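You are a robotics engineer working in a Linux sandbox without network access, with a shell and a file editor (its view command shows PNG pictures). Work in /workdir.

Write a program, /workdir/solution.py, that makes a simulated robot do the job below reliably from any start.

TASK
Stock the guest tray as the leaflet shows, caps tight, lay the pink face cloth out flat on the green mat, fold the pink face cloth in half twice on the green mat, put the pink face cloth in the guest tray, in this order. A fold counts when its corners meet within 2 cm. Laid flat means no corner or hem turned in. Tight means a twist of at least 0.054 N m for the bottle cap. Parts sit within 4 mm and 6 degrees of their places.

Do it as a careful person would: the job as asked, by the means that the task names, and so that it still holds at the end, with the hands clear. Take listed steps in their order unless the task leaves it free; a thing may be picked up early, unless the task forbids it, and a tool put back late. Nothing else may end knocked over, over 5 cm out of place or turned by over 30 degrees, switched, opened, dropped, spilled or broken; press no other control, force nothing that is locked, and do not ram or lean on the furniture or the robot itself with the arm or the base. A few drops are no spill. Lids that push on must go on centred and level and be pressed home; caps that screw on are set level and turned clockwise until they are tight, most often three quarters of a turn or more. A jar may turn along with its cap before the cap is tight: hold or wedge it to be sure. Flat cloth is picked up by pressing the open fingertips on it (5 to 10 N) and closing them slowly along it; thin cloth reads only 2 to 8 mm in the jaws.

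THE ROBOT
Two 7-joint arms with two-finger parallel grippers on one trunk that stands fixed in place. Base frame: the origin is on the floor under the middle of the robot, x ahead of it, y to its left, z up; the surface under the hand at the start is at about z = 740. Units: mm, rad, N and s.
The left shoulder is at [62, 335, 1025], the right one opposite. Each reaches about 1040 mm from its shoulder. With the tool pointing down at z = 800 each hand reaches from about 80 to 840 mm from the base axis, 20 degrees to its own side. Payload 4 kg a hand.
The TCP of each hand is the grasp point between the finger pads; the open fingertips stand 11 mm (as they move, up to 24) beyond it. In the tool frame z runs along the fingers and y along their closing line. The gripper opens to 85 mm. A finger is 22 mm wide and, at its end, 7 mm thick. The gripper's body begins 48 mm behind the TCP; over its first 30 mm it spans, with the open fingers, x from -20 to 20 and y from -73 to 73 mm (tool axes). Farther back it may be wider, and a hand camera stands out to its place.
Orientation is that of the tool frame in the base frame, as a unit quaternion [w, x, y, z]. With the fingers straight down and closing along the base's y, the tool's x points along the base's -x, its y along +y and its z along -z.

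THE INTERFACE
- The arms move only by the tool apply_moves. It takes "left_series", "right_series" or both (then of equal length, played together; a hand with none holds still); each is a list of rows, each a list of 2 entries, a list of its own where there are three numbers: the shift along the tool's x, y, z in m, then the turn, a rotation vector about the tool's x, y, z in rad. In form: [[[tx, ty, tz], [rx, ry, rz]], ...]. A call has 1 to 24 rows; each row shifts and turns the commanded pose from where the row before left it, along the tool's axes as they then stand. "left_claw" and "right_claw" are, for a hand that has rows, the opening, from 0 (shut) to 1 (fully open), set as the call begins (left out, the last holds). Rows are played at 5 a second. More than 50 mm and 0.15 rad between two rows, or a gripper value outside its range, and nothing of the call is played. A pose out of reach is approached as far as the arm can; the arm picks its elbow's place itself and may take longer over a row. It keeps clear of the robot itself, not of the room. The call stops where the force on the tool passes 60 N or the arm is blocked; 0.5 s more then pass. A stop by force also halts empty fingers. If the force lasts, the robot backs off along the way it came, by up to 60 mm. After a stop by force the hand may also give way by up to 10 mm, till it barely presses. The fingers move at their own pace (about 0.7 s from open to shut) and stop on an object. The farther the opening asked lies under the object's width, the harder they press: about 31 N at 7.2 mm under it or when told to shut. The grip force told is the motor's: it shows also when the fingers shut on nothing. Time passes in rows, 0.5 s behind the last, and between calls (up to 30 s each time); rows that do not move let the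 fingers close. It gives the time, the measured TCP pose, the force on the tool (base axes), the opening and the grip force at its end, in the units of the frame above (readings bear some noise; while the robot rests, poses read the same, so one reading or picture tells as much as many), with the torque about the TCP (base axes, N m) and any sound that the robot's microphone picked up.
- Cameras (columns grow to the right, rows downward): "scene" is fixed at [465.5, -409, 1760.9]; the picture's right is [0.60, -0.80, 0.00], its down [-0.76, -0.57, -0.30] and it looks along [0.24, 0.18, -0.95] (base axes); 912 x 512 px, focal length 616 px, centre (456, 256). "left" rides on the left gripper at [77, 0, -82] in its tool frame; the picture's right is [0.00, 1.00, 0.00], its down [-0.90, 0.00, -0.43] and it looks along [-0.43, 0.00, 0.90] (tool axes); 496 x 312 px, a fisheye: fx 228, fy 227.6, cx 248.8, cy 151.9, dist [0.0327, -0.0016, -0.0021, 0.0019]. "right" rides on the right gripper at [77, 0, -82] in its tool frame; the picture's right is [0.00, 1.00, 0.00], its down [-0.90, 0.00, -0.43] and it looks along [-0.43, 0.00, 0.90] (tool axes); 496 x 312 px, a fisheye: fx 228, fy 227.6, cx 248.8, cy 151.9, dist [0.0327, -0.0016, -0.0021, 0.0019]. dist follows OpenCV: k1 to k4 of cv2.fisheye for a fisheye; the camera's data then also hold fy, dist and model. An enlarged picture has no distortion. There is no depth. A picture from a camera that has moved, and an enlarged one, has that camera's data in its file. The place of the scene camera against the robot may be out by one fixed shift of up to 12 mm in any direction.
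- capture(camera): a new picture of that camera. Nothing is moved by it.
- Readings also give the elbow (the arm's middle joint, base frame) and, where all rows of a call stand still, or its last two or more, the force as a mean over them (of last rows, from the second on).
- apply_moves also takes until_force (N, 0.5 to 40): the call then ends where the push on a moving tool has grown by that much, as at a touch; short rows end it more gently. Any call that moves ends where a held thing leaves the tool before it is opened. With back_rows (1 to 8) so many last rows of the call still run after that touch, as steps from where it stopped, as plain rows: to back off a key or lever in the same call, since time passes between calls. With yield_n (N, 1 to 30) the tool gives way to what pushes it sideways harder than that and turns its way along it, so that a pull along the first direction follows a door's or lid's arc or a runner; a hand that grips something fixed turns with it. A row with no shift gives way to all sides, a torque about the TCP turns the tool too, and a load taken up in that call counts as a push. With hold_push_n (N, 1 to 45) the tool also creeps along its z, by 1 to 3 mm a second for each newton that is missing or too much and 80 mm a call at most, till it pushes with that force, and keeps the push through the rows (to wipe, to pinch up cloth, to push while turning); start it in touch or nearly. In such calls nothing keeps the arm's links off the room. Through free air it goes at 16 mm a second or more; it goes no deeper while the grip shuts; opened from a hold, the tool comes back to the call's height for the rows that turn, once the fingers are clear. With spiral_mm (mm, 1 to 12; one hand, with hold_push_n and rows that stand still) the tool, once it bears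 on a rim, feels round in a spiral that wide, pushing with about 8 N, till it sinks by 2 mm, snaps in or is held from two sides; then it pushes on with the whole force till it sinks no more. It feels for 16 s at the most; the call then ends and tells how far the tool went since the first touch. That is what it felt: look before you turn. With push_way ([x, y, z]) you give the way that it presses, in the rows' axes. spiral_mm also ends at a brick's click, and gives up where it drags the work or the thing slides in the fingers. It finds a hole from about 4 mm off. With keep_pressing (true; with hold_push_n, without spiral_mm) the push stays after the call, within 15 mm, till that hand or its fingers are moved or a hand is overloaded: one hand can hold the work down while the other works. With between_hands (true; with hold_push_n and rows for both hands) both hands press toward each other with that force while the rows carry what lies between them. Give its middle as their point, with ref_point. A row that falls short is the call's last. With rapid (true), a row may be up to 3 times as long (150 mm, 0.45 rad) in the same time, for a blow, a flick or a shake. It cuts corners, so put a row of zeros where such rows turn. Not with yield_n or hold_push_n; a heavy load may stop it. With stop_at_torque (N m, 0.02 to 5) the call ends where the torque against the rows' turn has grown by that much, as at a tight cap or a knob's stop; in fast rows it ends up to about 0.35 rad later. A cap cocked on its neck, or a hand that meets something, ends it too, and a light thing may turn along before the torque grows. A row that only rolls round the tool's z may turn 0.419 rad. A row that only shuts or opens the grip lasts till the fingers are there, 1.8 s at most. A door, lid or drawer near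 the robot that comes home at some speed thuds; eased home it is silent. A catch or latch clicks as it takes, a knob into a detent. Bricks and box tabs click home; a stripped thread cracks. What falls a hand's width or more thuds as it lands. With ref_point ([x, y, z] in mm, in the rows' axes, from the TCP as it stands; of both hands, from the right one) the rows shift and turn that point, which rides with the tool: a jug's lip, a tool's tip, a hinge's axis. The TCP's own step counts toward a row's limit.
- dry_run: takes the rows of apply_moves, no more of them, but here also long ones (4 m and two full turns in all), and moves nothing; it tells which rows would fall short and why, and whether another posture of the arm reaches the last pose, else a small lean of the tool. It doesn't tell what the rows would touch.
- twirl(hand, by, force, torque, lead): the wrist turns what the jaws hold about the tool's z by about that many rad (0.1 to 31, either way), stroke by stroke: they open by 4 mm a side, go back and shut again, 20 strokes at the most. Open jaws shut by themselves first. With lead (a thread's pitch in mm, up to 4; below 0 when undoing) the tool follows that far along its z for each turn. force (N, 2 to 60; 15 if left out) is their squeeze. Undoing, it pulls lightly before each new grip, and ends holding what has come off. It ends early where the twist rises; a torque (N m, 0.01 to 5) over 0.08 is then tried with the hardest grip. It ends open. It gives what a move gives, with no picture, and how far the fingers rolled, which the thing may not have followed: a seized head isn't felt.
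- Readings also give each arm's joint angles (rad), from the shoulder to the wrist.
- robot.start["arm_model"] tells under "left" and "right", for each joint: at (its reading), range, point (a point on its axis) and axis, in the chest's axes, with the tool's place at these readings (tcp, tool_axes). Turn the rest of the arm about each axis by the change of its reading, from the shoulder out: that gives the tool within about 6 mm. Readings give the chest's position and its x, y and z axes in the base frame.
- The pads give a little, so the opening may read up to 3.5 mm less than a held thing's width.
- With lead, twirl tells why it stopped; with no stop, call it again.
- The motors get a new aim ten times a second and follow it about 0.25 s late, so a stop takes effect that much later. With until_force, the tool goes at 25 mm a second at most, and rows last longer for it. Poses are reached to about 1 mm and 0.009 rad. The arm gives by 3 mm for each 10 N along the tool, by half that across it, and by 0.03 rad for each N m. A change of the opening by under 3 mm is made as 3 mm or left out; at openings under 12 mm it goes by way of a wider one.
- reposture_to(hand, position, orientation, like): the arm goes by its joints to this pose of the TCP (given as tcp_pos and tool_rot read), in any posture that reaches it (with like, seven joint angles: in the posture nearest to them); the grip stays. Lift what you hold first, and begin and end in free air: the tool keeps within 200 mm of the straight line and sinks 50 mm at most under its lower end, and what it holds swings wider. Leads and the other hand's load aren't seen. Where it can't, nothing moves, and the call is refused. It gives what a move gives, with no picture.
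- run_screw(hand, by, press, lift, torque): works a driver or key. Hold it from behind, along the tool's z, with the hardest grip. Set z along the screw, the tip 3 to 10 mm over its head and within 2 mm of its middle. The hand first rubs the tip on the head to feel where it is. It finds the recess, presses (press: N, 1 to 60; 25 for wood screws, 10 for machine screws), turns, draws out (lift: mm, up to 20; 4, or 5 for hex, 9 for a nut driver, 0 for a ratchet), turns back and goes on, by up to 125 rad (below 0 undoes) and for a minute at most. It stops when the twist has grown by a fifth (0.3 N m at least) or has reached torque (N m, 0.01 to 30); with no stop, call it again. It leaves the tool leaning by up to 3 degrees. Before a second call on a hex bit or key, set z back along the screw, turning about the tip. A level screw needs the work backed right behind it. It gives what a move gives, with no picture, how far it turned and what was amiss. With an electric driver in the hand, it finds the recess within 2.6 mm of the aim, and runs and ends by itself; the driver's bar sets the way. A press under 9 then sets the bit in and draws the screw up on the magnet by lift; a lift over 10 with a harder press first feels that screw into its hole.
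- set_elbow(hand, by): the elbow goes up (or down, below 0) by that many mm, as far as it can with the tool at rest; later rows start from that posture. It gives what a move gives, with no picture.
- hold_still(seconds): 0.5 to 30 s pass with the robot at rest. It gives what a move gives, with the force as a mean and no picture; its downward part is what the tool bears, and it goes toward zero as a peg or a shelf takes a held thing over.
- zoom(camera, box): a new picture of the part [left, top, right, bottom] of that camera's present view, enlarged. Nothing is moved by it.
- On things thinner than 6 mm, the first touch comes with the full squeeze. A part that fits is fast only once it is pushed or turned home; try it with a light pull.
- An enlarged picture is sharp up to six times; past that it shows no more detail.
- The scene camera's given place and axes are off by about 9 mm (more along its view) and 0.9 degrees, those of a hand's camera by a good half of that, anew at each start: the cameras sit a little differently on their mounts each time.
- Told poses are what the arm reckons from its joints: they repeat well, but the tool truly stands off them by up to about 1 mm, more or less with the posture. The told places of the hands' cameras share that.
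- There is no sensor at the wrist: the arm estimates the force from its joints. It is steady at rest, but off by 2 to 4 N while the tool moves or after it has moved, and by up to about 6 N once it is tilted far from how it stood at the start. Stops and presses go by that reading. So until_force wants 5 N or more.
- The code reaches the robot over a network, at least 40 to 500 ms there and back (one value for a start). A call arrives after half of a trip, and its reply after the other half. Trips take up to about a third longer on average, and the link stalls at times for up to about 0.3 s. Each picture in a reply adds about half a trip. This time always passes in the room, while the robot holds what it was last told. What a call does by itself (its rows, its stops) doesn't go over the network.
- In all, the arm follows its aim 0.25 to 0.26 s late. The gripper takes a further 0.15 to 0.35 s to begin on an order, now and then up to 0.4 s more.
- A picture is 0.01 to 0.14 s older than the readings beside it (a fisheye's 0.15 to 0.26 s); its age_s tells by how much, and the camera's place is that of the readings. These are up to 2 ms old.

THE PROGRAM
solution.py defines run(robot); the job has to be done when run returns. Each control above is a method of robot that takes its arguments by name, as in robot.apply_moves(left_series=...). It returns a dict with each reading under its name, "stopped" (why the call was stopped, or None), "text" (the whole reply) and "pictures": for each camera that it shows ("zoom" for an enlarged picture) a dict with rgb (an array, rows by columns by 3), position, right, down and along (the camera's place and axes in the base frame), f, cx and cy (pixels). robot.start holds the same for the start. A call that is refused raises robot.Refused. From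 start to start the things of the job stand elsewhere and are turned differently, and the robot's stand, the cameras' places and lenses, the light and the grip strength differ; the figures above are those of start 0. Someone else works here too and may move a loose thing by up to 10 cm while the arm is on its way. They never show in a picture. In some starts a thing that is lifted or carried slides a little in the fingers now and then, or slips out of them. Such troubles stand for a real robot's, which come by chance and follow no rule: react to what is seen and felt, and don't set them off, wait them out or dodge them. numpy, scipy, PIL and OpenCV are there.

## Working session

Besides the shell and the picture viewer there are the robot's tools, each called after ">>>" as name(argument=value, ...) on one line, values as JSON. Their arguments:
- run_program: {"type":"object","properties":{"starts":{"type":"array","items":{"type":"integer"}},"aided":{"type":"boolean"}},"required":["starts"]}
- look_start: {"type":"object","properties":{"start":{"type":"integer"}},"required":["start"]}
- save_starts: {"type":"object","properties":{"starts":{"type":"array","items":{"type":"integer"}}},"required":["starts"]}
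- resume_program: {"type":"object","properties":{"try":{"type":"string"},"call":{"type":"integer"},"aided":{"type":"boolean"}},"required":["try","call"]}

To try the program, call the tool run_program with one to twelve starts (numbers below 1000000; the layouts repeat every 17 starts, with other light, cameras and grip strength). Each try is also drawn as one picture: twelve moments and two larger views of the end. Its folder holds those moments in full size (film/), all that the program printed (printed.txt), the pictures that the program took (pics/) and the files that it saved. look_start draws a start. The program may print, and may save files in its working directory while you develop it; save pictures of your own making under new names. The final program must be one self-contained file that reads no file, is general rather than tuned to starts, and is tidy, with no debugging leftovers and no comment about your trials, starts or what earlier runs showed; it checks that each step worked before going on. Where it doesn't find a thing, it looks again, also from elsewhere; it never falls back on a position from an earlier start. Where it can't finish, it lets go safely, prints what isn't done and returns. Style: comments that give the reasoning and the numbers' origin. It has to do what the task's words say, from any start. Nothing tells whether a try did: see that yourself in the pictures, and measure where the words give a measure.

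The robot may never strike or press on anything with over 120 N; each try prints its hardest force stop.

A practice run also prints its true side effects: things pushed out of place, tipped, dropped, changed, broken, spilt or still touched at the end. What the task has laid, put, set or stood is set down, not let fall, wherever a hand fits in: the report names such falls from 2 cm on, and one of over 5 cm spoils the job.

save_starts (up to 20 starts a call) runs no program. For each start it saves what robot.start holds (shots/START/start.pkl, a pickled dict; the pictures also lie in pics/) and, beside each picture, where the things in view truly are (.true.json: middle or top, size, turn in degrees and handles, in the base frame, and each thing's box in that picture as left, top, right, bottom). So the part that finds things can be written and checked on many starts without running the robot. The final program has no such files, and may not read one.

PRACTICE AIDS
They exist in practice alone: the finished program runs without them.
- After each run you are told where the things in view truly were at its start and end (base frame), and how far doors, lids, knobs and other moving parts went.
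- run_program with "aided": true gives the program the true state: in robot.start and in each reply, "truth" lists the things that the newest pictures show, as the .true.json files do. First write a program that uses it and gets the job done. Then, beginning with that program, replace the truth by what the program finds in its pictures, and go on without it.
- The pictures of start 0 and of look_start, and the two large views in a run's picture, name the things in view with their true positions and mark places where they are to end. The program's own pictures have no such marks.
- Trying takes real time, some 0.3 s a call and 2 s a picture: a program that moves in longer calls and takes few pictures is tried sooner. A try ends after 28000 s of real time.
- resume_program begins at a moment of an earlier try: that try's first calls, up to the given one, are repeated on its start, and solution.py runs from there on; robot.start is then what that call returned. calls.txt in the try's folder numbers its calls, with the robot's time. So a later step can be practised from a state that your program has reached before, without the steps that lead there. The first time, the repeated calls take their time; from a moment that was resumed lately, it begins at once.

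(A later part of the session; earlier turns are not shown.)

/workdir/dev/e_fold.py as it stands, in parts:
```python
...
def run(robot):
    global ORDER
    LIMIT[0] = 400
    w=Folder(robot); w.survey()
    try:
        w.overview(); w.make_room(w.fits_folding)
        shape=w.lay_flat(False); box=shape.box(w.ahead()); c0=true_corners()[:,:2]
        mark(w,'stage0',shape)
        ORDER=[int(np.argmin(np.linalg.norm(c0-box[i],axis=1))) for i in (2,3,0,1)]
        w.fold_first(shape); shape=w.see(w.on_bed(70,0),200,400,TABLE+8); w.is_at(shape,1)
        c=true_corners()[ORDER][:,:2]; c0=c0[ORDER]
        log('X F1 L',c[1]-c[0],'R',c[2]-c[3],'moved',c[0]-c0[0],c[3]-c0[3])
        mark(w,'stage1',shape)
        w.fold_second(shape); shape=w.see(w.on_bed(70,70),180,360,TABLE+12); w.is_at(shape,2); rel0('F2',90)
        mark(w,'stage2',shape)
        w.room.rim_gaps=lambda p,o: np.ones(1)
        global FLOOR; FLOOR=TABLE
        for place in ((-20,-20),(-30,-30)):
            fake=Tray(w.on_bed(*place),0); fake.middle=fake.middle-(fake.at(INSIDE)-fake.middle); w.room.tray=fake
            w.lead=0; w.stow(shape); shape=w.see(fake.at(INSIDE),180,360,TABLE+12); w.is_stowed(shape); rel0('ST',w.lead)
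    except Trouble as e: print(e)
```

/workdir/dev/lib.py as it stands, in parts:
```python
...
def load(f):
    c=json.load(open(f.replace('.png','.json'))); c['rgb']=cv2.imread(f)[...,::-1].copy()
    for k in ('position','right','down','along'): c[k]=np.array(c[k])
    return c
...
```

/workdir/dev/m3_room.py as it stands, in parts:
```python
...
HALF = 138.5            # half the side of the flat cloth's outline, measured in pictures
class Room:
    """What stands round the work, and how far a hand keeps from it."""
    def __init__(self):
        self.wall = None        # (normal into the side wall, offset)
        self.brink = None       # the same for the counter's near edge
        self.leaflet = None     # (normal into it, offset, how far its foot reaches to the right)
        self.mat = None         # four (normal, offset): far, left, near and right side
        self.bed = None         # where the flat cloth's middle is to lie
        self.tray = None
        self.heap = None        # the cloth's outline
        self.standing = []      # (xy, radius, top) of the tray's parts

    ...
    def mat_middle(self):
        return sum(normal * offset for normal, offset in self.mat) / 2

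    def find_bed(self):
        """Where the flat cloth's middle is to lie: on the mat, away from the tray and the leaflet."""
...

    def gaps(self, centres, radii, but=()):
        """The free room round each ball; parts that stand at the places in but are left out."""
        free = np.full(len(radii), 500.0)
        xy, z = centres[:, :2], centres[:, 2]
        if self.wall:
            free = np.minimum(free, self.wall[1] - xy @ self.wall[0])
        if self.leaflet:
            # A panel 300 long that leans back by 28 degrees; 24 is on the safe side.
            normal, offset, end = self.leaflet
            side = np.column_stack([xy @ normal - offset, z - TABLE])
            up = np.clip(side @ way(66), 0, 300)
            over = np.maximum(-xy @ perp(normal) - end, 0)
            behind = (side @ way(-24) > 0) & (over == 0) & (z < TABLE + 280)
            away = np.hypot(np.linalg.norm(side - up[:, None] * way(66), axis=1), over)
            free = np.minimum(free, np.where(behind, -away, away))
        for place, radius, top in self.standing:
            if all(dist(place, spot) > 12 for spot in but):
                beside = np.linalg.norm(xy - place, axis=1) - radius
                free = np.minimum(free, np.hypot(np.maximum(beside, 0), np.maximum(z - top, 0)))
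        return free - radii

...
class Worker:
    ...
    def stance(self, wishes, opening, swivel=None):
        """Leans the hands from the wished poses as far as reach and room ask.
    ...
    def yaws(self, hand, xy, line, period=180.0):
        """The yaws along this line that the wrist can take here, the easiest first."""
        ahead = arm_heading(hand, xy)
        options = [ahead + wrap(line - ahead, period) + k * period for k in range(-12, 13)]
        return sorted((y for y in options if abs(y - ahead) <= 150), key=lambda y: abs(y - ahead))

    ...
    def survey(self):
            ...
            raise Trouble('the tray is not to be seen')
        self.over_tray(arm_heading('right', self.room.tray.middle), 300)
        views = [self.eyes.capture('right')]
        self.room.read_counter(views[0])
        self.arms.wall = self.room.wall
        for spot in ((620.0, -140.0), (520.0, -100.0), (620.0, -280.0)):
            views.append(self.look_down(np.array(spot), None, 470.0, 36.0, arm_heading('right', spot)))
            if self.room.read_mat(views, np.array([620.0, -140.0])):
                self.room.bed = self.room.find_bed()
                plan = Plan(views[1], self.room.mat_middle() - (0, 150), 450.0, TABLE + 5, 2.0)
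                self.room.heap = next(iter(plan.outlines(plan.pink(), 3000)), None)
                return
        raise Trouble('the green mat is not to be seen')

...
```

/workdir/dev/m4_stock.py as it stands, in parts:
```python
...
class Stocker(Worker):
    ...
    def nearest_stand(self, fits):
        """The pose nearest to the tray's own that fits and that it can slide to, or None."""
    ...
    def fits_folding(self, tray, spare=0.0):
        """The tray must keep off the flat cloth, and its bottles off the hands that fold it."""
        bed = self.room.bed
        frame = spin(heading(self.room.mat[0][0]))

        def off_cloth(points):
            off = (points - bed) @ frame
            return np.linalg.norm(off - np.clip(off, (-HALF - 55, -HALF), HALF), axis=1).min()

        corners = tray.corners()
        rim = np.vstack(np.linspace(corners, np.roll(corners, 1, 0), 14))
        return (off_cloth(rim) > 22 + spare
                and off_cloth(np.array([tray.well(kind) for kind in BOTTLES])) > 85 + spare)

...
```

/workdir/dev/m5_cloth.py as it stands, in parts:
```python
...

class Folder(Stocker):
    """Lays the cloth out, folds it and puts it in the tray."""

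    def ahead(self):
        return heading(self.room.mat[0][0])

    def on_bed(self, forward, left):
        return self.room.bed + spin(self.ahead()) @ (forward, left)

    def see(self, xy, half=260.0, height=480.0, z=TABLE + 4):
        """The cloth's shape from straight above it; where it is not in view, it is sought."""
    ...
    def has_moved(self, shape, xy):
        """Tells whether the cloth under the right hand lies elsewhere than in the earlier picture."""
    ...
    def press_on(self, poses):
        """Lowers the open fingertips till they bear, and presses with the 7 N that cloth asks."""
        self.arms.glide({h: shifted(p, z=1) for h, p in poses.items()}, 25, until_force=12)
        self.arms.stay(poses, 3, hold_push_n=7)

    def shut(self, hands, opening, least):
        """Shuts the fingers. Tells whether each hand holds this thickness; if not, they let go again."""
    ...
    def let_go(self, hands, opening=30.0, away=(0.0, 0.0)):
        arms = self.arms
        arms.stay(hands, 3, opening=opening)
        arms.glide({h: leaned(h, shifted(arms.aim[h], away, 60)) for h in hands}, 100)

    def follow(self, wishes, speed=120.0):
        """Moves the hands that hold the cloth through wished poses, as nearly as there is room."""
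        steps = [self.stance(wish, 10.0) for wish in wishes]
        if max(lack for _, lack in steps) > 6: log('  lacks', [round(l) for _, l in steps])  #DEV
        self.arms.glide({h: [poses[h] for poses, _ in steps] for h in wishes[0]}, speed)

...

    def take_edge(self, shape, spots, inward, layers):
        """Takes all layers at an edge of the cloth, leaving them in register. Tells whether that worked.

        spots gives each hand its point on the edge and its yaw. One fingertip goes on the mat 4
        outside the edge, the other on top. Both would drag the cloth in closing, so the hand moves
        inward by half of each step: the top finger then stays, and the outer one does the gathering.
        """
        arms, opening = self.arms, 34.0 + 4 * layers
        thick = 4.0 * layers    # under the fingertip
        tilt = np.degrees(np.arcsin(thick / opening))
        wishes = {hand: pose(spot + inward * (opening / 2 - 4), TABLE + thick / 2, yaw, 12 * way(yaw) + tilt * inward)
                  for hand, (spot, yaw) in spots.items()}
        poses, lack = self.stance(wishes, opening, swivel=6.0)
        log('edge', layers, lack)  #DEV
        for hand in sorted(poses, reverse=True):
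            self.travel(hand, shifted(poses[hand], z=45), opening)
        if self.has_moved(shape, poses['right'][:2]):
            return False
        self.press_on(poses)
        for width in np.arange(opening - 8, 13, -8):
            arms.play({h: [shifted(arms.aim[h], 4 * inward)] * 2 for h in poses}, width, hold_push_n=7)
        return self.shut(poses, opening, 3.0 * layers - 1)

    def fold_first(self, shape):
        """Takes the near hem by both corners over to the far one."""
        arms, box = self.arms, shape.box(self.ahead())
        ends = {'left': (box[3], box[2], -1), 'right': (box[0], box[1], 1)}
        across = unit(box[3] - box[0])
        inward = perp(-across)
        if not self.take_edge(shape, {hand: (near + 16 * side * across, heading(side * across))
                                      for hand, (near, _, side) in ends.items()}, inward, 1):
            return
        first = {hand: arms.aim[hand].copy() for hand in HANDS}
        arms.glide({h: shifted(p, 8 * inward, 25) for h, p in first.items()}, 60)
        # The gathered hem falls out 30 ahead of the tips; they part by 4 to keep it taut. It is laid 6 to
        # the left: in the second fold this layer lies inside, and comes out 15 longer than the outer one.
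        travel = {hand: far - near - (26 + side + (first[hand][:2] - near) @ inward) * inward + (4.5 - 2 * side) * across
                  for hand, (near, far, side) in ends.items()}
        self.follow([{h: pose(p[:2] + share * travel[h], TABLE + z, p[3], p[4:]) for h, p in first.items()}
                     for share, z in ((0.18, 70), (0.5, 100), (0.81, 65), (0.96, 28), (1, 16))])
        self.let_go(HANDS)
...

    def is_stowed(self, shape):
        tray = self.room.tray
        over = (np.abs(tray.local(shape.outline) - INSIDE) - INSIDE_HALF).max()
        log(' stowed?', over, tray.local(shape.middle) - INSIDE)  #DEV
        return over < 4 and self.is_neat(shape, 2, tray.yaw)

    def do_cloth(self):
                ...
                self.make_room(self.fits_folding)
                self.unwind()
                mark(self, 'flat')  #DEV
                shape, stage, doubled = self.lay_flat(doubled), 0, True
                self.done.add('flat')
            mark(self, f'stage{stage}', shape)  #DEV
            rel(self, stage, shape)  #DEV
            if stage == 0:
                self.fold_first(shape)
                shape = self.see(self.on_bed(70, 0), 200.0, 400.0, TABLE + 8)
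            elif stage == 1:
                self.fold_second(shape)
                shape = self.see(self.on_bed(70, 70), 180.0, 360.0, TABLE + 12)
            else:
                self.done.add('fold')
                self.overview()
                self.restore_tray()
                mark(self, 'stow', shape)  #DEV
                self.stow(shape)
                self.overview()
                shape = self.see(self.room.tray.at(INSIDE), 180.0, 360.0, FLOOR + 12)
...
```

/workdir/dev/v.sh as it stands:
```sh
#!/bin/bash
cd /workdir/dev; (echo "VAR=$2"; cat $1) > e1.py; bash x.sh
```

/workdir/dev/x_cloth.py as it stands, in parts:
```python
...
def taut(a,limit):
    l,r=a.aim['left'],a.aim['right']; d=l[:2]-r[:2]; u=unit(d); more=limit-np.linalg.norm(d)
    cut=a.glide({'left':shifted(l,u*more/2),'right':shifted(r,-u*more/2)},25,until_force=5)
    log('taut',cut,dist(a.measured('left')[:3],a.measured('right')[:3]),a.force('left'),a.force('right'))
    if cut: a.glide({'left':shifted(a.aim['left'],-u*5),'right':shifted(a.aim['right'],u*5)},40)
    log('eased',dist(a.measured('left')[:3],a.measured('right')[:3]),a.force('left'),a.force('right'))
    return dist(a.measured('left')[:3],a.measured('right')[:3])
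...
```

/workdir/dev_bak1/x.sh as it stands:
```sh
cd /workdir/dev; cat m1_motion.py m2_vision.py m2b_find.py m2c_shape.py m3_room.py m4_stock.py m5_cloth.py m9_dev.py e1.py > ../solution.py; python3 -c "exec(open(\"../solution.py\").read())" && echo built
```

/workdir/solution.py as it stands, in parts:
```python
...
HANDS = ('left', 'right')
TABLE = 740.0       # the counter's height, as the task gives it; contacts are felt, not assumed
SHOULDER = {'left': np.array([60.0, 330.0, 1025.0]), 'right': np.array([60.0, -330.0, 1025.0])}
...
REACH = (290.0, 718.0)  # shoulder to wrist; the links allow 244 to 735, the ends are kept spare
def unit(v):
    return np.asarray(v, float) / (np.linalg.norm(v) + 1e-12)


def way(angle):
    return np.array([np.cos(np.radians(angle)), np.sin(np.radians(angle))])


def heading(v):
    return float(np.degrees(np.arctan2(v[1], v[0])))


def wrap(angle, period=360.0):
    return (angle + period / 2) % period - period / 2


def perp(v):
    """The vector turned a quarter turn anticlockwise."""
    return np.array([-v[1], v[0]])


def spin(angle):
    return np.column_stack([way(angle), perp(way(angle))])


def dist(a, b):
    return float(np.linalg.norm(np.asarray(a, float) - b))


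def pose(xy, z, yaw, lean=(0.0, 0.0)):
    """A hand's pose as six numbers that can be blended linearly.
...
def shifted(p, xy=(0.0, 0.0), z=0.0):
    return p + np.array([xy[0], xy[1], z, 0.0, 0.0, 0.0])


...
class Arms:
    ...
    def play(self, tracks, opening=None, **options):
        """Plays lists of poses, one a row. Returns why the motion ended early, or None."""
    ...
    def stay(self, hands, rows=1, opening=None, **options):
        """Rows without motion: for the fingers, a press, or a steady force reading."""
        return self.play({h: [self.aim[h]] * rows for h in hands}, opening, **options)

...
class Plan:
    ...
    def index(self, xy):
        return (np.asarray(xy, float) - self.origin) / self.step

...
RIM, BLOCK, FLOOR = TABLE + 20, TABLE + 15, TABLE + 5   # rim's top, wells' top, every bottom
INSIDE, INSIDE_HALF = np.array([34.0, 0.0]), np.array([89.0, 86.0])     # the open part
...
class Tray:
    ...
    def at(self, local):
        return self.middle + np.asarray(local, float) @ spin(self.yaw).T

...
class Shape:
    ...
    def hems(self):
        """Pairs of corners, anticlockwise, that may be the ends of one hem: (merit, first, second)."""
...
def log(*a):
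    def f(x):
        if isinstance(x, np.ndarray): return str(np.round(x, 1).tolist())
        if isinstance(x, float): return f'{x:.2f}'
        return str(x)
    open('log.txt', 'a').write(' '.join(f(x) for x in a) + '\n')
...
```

View /tmp/a.png

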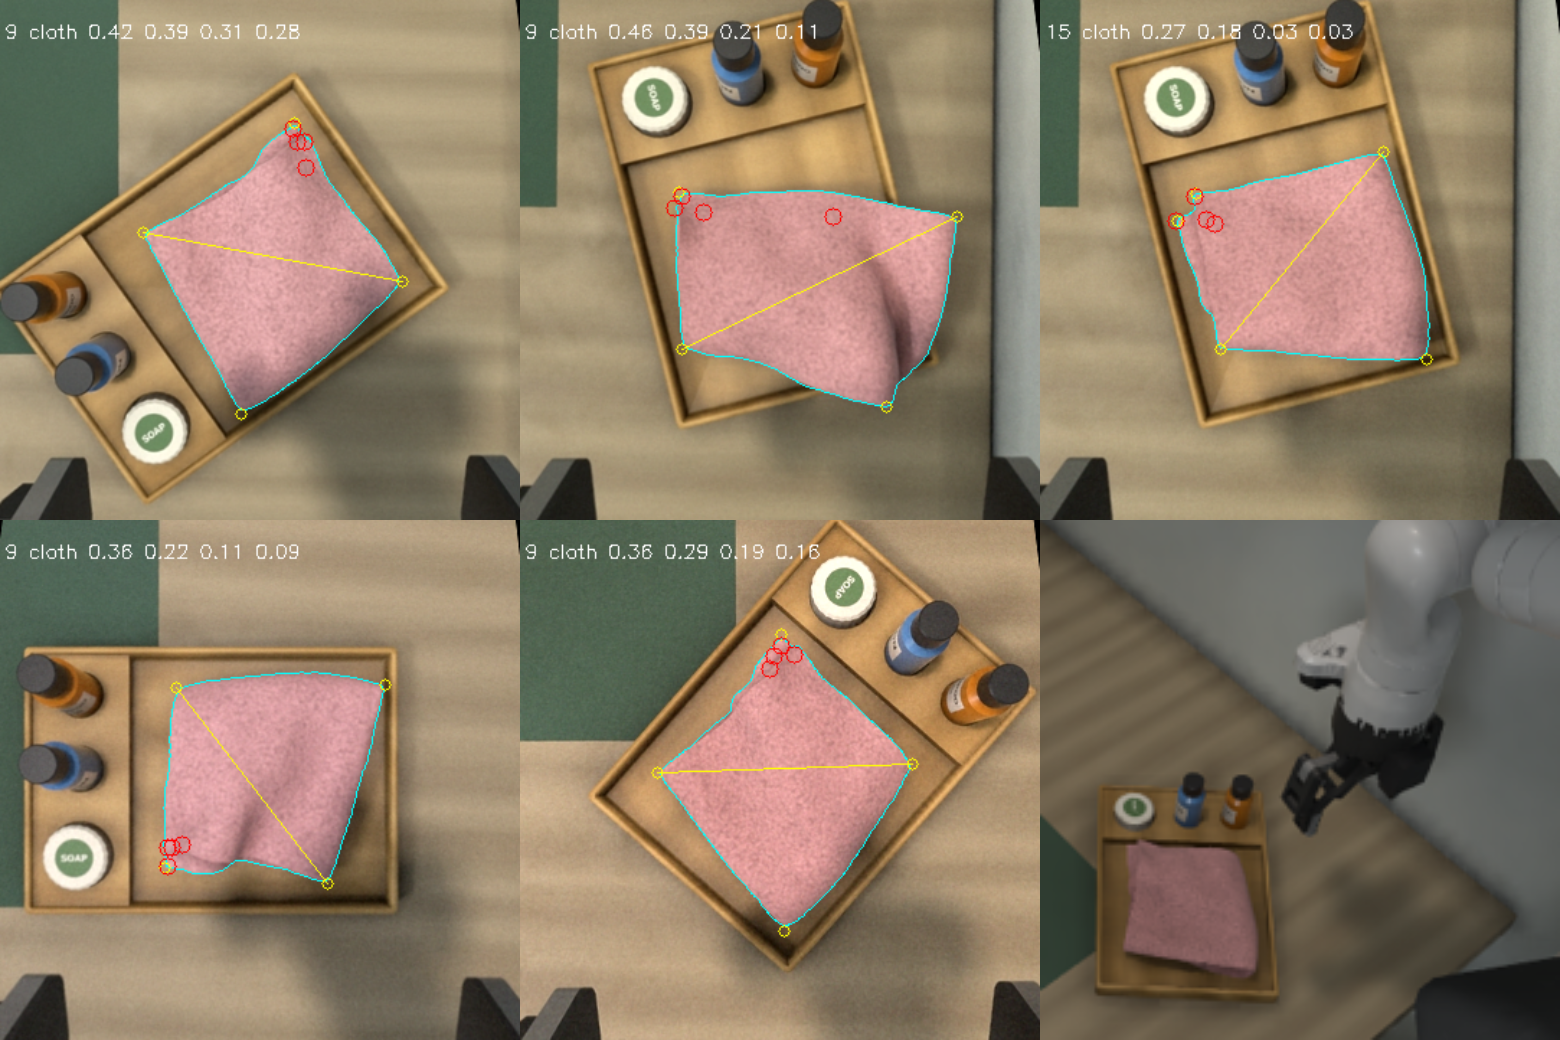

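```bash
cd /workdir; cp -r dev dev_bak2; python3 - <<'E'
p='dev/m5_cloth.py'; s=open(p).read()
a=s.index("    def take_edge("); b=s.index("    def is_stowed(self, shape):")
s=s[:a]+'''    def take_edge(self, shape, spots, inward, layers):
        """Takes all layers at an edge of the cloth, leaving them in register. Tells whether that worked.

        spots gives each hand its point on the edge and its yaw. One fingertip goes on the mat 4
        outside the edge, the other on top. Both would drag the cloth in closing, so the hand moves
        inward by half of each step: the top finger then stays, and the outer one does the gathering.
        """
        arms = self.arms
        opening, thick, least = EDGE[layers]
        tilt = np.degrees(np.arcsin(thick / opening))
        apart = 12 * (len(spots) - 1)   # two hands lean apart, for their cameras face each other
        wishes = {hand: pose(spot + inward * (opening / 2 - 4), TABLE + thick / 2, yaw, apart * way(yaw) + tilt * inward)
                  for hand, (spot, yaw) in spots.items()}
        poses, lack = self.stance(wishes, opening, swivel=6.0)
        log('edge', layers, lack)  #DEV
        for hand in sorted(poses, reverse=True):
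            self.travel(hand, shifted(poses[hand], z=45), opening)
        if self.has_moved(shape, poses['right'][:2]):
            return False
        self.press_on(poses)
        for width in np.arange(opening - 8, 13, -8):
            arms.play({h: [shifted(arms.aim[h], 4 * inward)] * 2 for h in poses}, width, hold_push_n=7)
        return self.shut(poses, opening, least)

    def fold_first(self, shape):
        """Takes the near hem by both corners over to the far one. Returns where the cloth should be."""
        arms, box = self.arms, shape.box(self.ahead())
        ends = {'left': (box[3], box[2], -1), 'right': (box[0], box[1], 1)}
        across = unit(box[3] - box[0])
        inward = perp(-across)
        if not self.take_edge(shape, {hand: (near + 16 * side * across, heading(side * across))
                                      for hand, (near, _, side) in ends.items()}, inward, 1):
            return shape.middle
        # The cloth is first drawn nearer, so that its far hems can later be reached for stowing.
        drawn = -max((box[2] - self.room.hems) @ inward, 0) * inward
        first = {hand: shifted(arms.aim[hand], drawn) for hand in HANDS}
        self.follow([{h: shifted(p, 8 * inward + back, 25) for h, p in first.items()} for back in (-drawn, 0)], 70)
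        # The gathered hem falls out 26 ahead of the tips; they part by 4 to keep it taut. It is laid 8 to
        # the left: in the second fold this layer lies inside, and comes out 18 longer than the outer one.
        travel = {hand: far - near - (26.5 + (first[hand][:2] - drawn - near) @ inward) * inward + (7.5 - 2 * side) * across
                  for hand, (near, far, side) in ends.items()}
        self.follow([{h: pose(p[:2] + share * travel[h], TABLE + z, p[3], p[4:]) for h, p in first.items()}
                     for share, z in ((0.18, 70), (0.5, 100), (0.81, 65), (0.96, 28), (1, 16))])
        self.let_go(HANDS)
        self.drawn = drawn  #DEV
        return shape.middle + drawn + HALF / 2 * inward

    def fold_second(self, shape):
        """Takes the right end by its middle over to the left one. Returns where the cloth should be."""
        arms, box = self.arms, shape.box(self.ahead())
        edge, goal = (0.47 * box[0] + 0.53 * box[1]), (0.47 * box[3] + 0.53 * box[2])
        inward = perp(unit(box[1] - box[0]))
        if not self.take_edge(shape, {'right': (edge, heading(inward) - 90)}, inward, 2):
            return shape.middle
        first = arms.aim['right'].copy()
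        travel = goal - edge - (33 + (first[:2] - edge) @ inward) * inward + 2 * perp(inward)
        turn = wrap(heading(box[2] - box[3]) - heading(box[1] - box[0]))
        tilt = first[4:] @ inward
        self.follow([{'right': pose(first[:2] + share * travel, TABLE + z, first[3] + share * turn,
                                    first[4:] - share * (25 + tilt) * inward)}
                     for share, z in ((0.03, 30), (0.18, 80), (0.48, 105), (0.8, 78), (0.96, 50), (1, 35))])
        log(' tips', arms.aim['right'], arms.width('right'))  #DEV
        self.let_go(['right'], 34.0, 20 * inward)
        return shape.middle + HALF / 2 * inward

    def stow(self, shape):
        """Takes the folded cloth by its far hems and lays it in the tray.

        Held there, the corners cannot flap, and what the grip shifts the layers is at right
        angles to what the second fold did, so the two do not add up.
        """
        arms, tray, box = self.arms, self.room.tray, shape.box(self.ahead())
        along = unit(box[2] - box[1])
        inward = perp(along)
        if not self.take_edge(shape, {'right': ((box[1] + box[2]) / 2 + 10 * along, heading(along))}, inward, 4):
            return
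        first = arms.aim['right'].copy()
        aside, options = (first[:2] - shape.middle) @ along, []
        for yaw in self.yaws('right', tray.middle, tray.yaw, 90.0):
            # The cloth hangs 120 below the tips; laid down, its middle is 38 behind them.
            lead, side = way(yaw - 90), way(yaw)
            wishes = [{'right': pose(tray.at(INSIDE) + aside * side + forward * lead, FLOOR + z, yaw)}
                      for forward, z in ((-75, 190), (-75, 145), (-40, 85), (12, 32), (37, 19))]
            poses, lack = self.stance(wishes[-1], 50.0)
            cost = 10 * (lack + self.stance(wishes[1], 15.0)[1]) + dist(poses['right'][4:], 0)
            # Led away from the wells, the cloth would hang against the bottles.
            options.append((cost + abs(yaw - first[3]) / 30 + 40 * (lead @ way(tray.yaw) > 0.5), lead, wishes))
        _, lead, wishes = min(options, key=lambda option: option[0])
        log('stow', [round(o[0]) for o in options], wrap(heading(lead) - tray.yaw))  #DEV
        self.follow([{'right': pose(first[:2] + forward * inward, TABLE + z, first[3], first[4:])}
                     for forward, z in ((10, 45), (70, 155), (70, 195))] + wishes[:1])
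        arms.stay(['right'], 3)
        self.follow(wishes[1:], 100)
        log(' held', arms.width('right'))  #DEV
        self.let_go(['right'], 50.0, 5 * lead)
        self.lead = heading(lead) + 90  #DEV

'''+s[b:]
s=s.replace('''                self.fold_first(shape)
                shape = self.see(self.on_bed(70, 0), 200.0''','''                shape = self.see(self.fold_first(shape), 200.0''').replace('''                self.fold_second(shape)
                shape = self.see(self.on_bed(70, 70), 180.0''','''                shape = self.see(self.fold_second(shape), 180.0''')
s=s.replace('''

class Folder(''','''# For taking an edge of so many layers: the opening, their thickness under a fingertip, and the
# least that the jaws read when they hold them all.
EDGE = {1: (38.0, 4.0, 2.0), 2: (42.0, 8.0, 5.0), 4: (54.0, 14.0, 9.0)}


class Folder(''')
open(p,'w').write(s)

p='dev/m3_room.py'; s=open(p).read()
s=s.replace("""        self.tray = None
""","""        self.hems = None        # where the folded cloth's corners are to lie
        self.tray = None
""")
s=s.replace('''    def gaps(self, centres''','''    def find_hems(self):
        """Where the folded cloth's corners are to lie: as far off as the right hand can stow it from.

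        It takes hold 55 right of them, with its wrist 63 beyond the hems and at most 35 to the right.
        """
        corner = self.bed + HALF * (self.mat[0][0] + self.mat[1][0])
        x, y, _ = SHOULDER['right']
        farthest = x + np.sqrt(REACH[1] ** 2 - (corner[1] - 90 - y) ** 2) - 63
        return corner - np.clip(corner[0] - farthest, 40, 160) * self.mat[0][0]

    def gaps(self, centres''')
s=s.replace("""                self.room.bed = self.room.find_bed()
""","""                self.room.bed = self.room.find_bed()
                self.room.hems = self.room.find_hems()
""")
open(p,'w').write(s)

p='dev/m4_stock.py'; s=open(p).read()
s=s.replace("""        frame = spin(heading(self.room.mat[0][0]))
""","""        frame = spin(heading(self.room.mat[0][0]))
        nearest = (self.room.hems - bed) @ frame[:, 0] - 2 * HALF
""").replace("(-HALF - 55, -HALF), HALF)","(nearest, -HALF), HALF)")
open(p,'w').write(s)

p='dev/e_fold.py'; s=open(p).read()
s=s.replace("w.fold_first(shape); shape=w.see(w.on_bed(70,0),","shape=w.see(w.fold_first(shape),").replace("w.fold_second(shape); shape=w.see(w.on_bed(70,70),","shape=w.see(w.fold_second(shape),")
s=s.replace("c[0]-c0[0],c[3]-c0[3])","c[0]-c0[0]-w.drawn,c[3]-c0[3]-w.drawn,w.drawn)")
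s=s.replace("((-20,-20),(-30,-30))","((-70,0),(-70,10))").replace("w.on_bed(*place),0)","w.on_bed(*place),180)").replace("w.lead=0;","w.lead=90;")
open(p,'w').write(s)
E
cat > /tmp/t.py <<'E'
import glob,pickle,types
exec(open('/workdir/solution.py').read())
seen={}
for f in sorted(glob.glob('/workdir/runs/0[2-4]*/mark_*.pkl')):
    st=pickle.load(open(f,'rb')); k=int(f.split('start')[1].split('/')[0])%17
    if st['room'].get('bed') is not None and st['room'].get('brink') is not None and 'flat' in f or k not in seen and st['room'].get('brink') is not None: seen[k]=(f,st)
for k,(f,st) in sorted(seen.items()):
    w=Folder.__new__(Folder); w.room=Room()
    w.room.__dict__.update({k: (Tray(v[1], v[2]) if isinstance(v, tuple) and isinstance(v[0], str) else v) for k, v in st['room'].items()})
    if st['home']: w.room.tray=Tray(*st['home'])
    w.room.hems=w.room.find_hems()
    if 'flat' not in f: w.room.heap=None
    t=w.room.tray
    g=w.nearest_stand(lambda t:w.fits_folding(t,8))
    print(k,f[14:40],w.room.mat_middle().round(),'bed',w.room.bed.round(),'hems',w.room.hems.round(),'brink',round(-w.room.brink[1]),'tray',t.middle.round(),round(t.yaw),None if g is None else ((g.middle-t.middle).round(),round(g.yaw-t.yaw)))
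E
bash dev/v.sh e_fold.py 0; python3 /tmp/t.py
```

```text
built
0 044_start238/mark_stage0_1 [ 642. -118.] bed [ 660. -115.] hems [664.  24.] brink 208 tray [ 528. -300.] 70 (array([   0., -130.]), 16)
1 044_start239/mark_stage0_2 [ 640. -116.] bed [ 658. -113.] hems [664.  26.] brink 204 tray [ 461. -378.] 199 (array([  0., -20.]), -8)
2 032_start104/mark_flat_920 [ 692. -166.] bed [ 710. -163.] hems [688. -24.] brink 267 tray [ 548. -382.] 70 (array([ -20., -100.]), 8)
3 046_start241/mark_flat_544 [ 639. -116.] bed [ 657. -113.] hems [664.  25.] brink 209 tray [ 509. -359.] 305 (array([-110.,  -80.]), 24)
4 046_start242/mark_flat_910 [ 639. -114.] bed [ 657. -111.] hems [663.  27.] brink 198 tray [ 457. -433.] 194 (array([0., 0.]), 0)
5 046_start243/mark_flat_697 [ 643. -166.] bed [ 643. -163.] hems [682. -25.] brink 202 tray [ 554. -374.] 271 (array([   0., -120.]), 0)
6 046_start244/mark_flat_560 [ 641. -116.] bed [ 659. -113.] hems [664.  26.] brink 208 tray [ 457. -338.] 139 (array([-20., -60.]), 24)
7 039_start228/mark_stage0_1 [ 641. -165.] bed [ 611. -162.] hems [682. -24.] brink 211 tray [ 533. -358.] 97 (array([   0., -120.]), 0)
8 039_start229/mark_stage0_1 [ 637. -112.] bed [ 655. -108.] hems [662.  30.] brink 215 tray [ 485. -410.] 189 (array([0., 0.]), 0)
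9 039_start230/mark_stage0_1 [ 643. -116.] bed [ 661. -113.] hems [664.  25.] brink 209 tray [ 543. -323.] 189 (array([  0., -60.]), -8)
10 040_start231/mark_stage0_1 [ 642. -116.] bed [ 642. -113.] hems [663.  26.] brink 207 tray [ 485. -407.] 104 (array([  0., -30.]), 0)
11 040_start232/mark_stage0_3 [ 689. -216.] bed [ 683. -213.] hems [695. -74.] brink 247 tray [ 555. -536.] 125 (array([0., 0.]), -24)
12 032_start216/mark_flat_600 [ 639. -114.] bed [ 612. -111.] hems [663.  27.] brink 198 tray [ 496. -411.] 33 (array([  0., -20.]), 0)
13 040_start234/mark_stage0_1 [ 643. -116.] bed [ 607. -114.] hems [664.  25.] brink 213 tray [ 487. -390.] 56 (array([  0., -40.]), 24)
14 041_start235/mark_stage0_2 [ 640. -115.] bed [ 658. -112.] hems [664.  26.] brink 201 tray [ 449. -359.] 151 (array([-10., -30.]), 16)
15 032_start219/mark_flat_520 [ 642. -215.] bed [ 660. -211.] hems [695. -73.] brink 240 tray [ 485. -468.] 99 (array([  0., -60.]), 0)
16 041_start237/mark_stage0_1 [ 639. -114.] bed [ 657. -111.] hems [663.  27.] brink 200 tray [ 481. -415.] 234 (array([  0., -20.]), -24)
```

```bash
cd /workdir; ls; ls dev; wc -l dev/m*.py; cat dev/x.sh dev/v.sh dev/sl.sh
```

```text
dev
dev_bak1
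dev_bak2
pics
runs
shots
solution.py
start0
base0.py
cm.sh
e1.py
e_fold.py
e_stock1.py
e_stow.py
last.sh
lib.py
m1_motion.py
m2_vision.py
m2b_find.py
m2c_shape.py
m3_room.py
m4_stock.py
m5_cloth.py
m6_run.py
m9_dev.py
mont.py
ortho.py
sl.sh
sn.sh
st.py
states.py
v.sh
x.sh
x_cloth.py
xl.sh
zm.sh
   286 dev/m1_motion.py
   180 dev/m2_vision.py
   227 dev/m2b_find.py
    91 dev/m2c_shape.py
   345 dev/m3_room.py
   409 dev/m4_stock.py
   362 dev/m5_cloth.py
    32 dev/m6_run.py
    99 dev/m9_dev.py
    15 dev/mont.py
  2046 total
cd /workdir/dev; cat m1_motion.py m2_vision.py m2b_find.py m2c_shape.py m3_room.py m4_stock.py m5_cloth.py m6_run.py m9_dev.py states.py e1.py > ../solution.py; python3 -c "exec(open(\"../solution.py\").read())" && echo built
#!/bin/bash
cd /workdir/dev; (echo "VAR=$2"; cat $1) > e1.py; bash x.sh
#!/bin/bash
# sl.sh run pattern: short logs
for d in /workdir/runs/$1*; do echo "== ${d##*start}"; grep -E "$2" $d/log.txt | grep -v "changed by as much" | sed -e 's/\.0\+\b//g' -e 's/, /,/g' -e 's/np.float64//g' | cut -c1-${3:-150}; done
```

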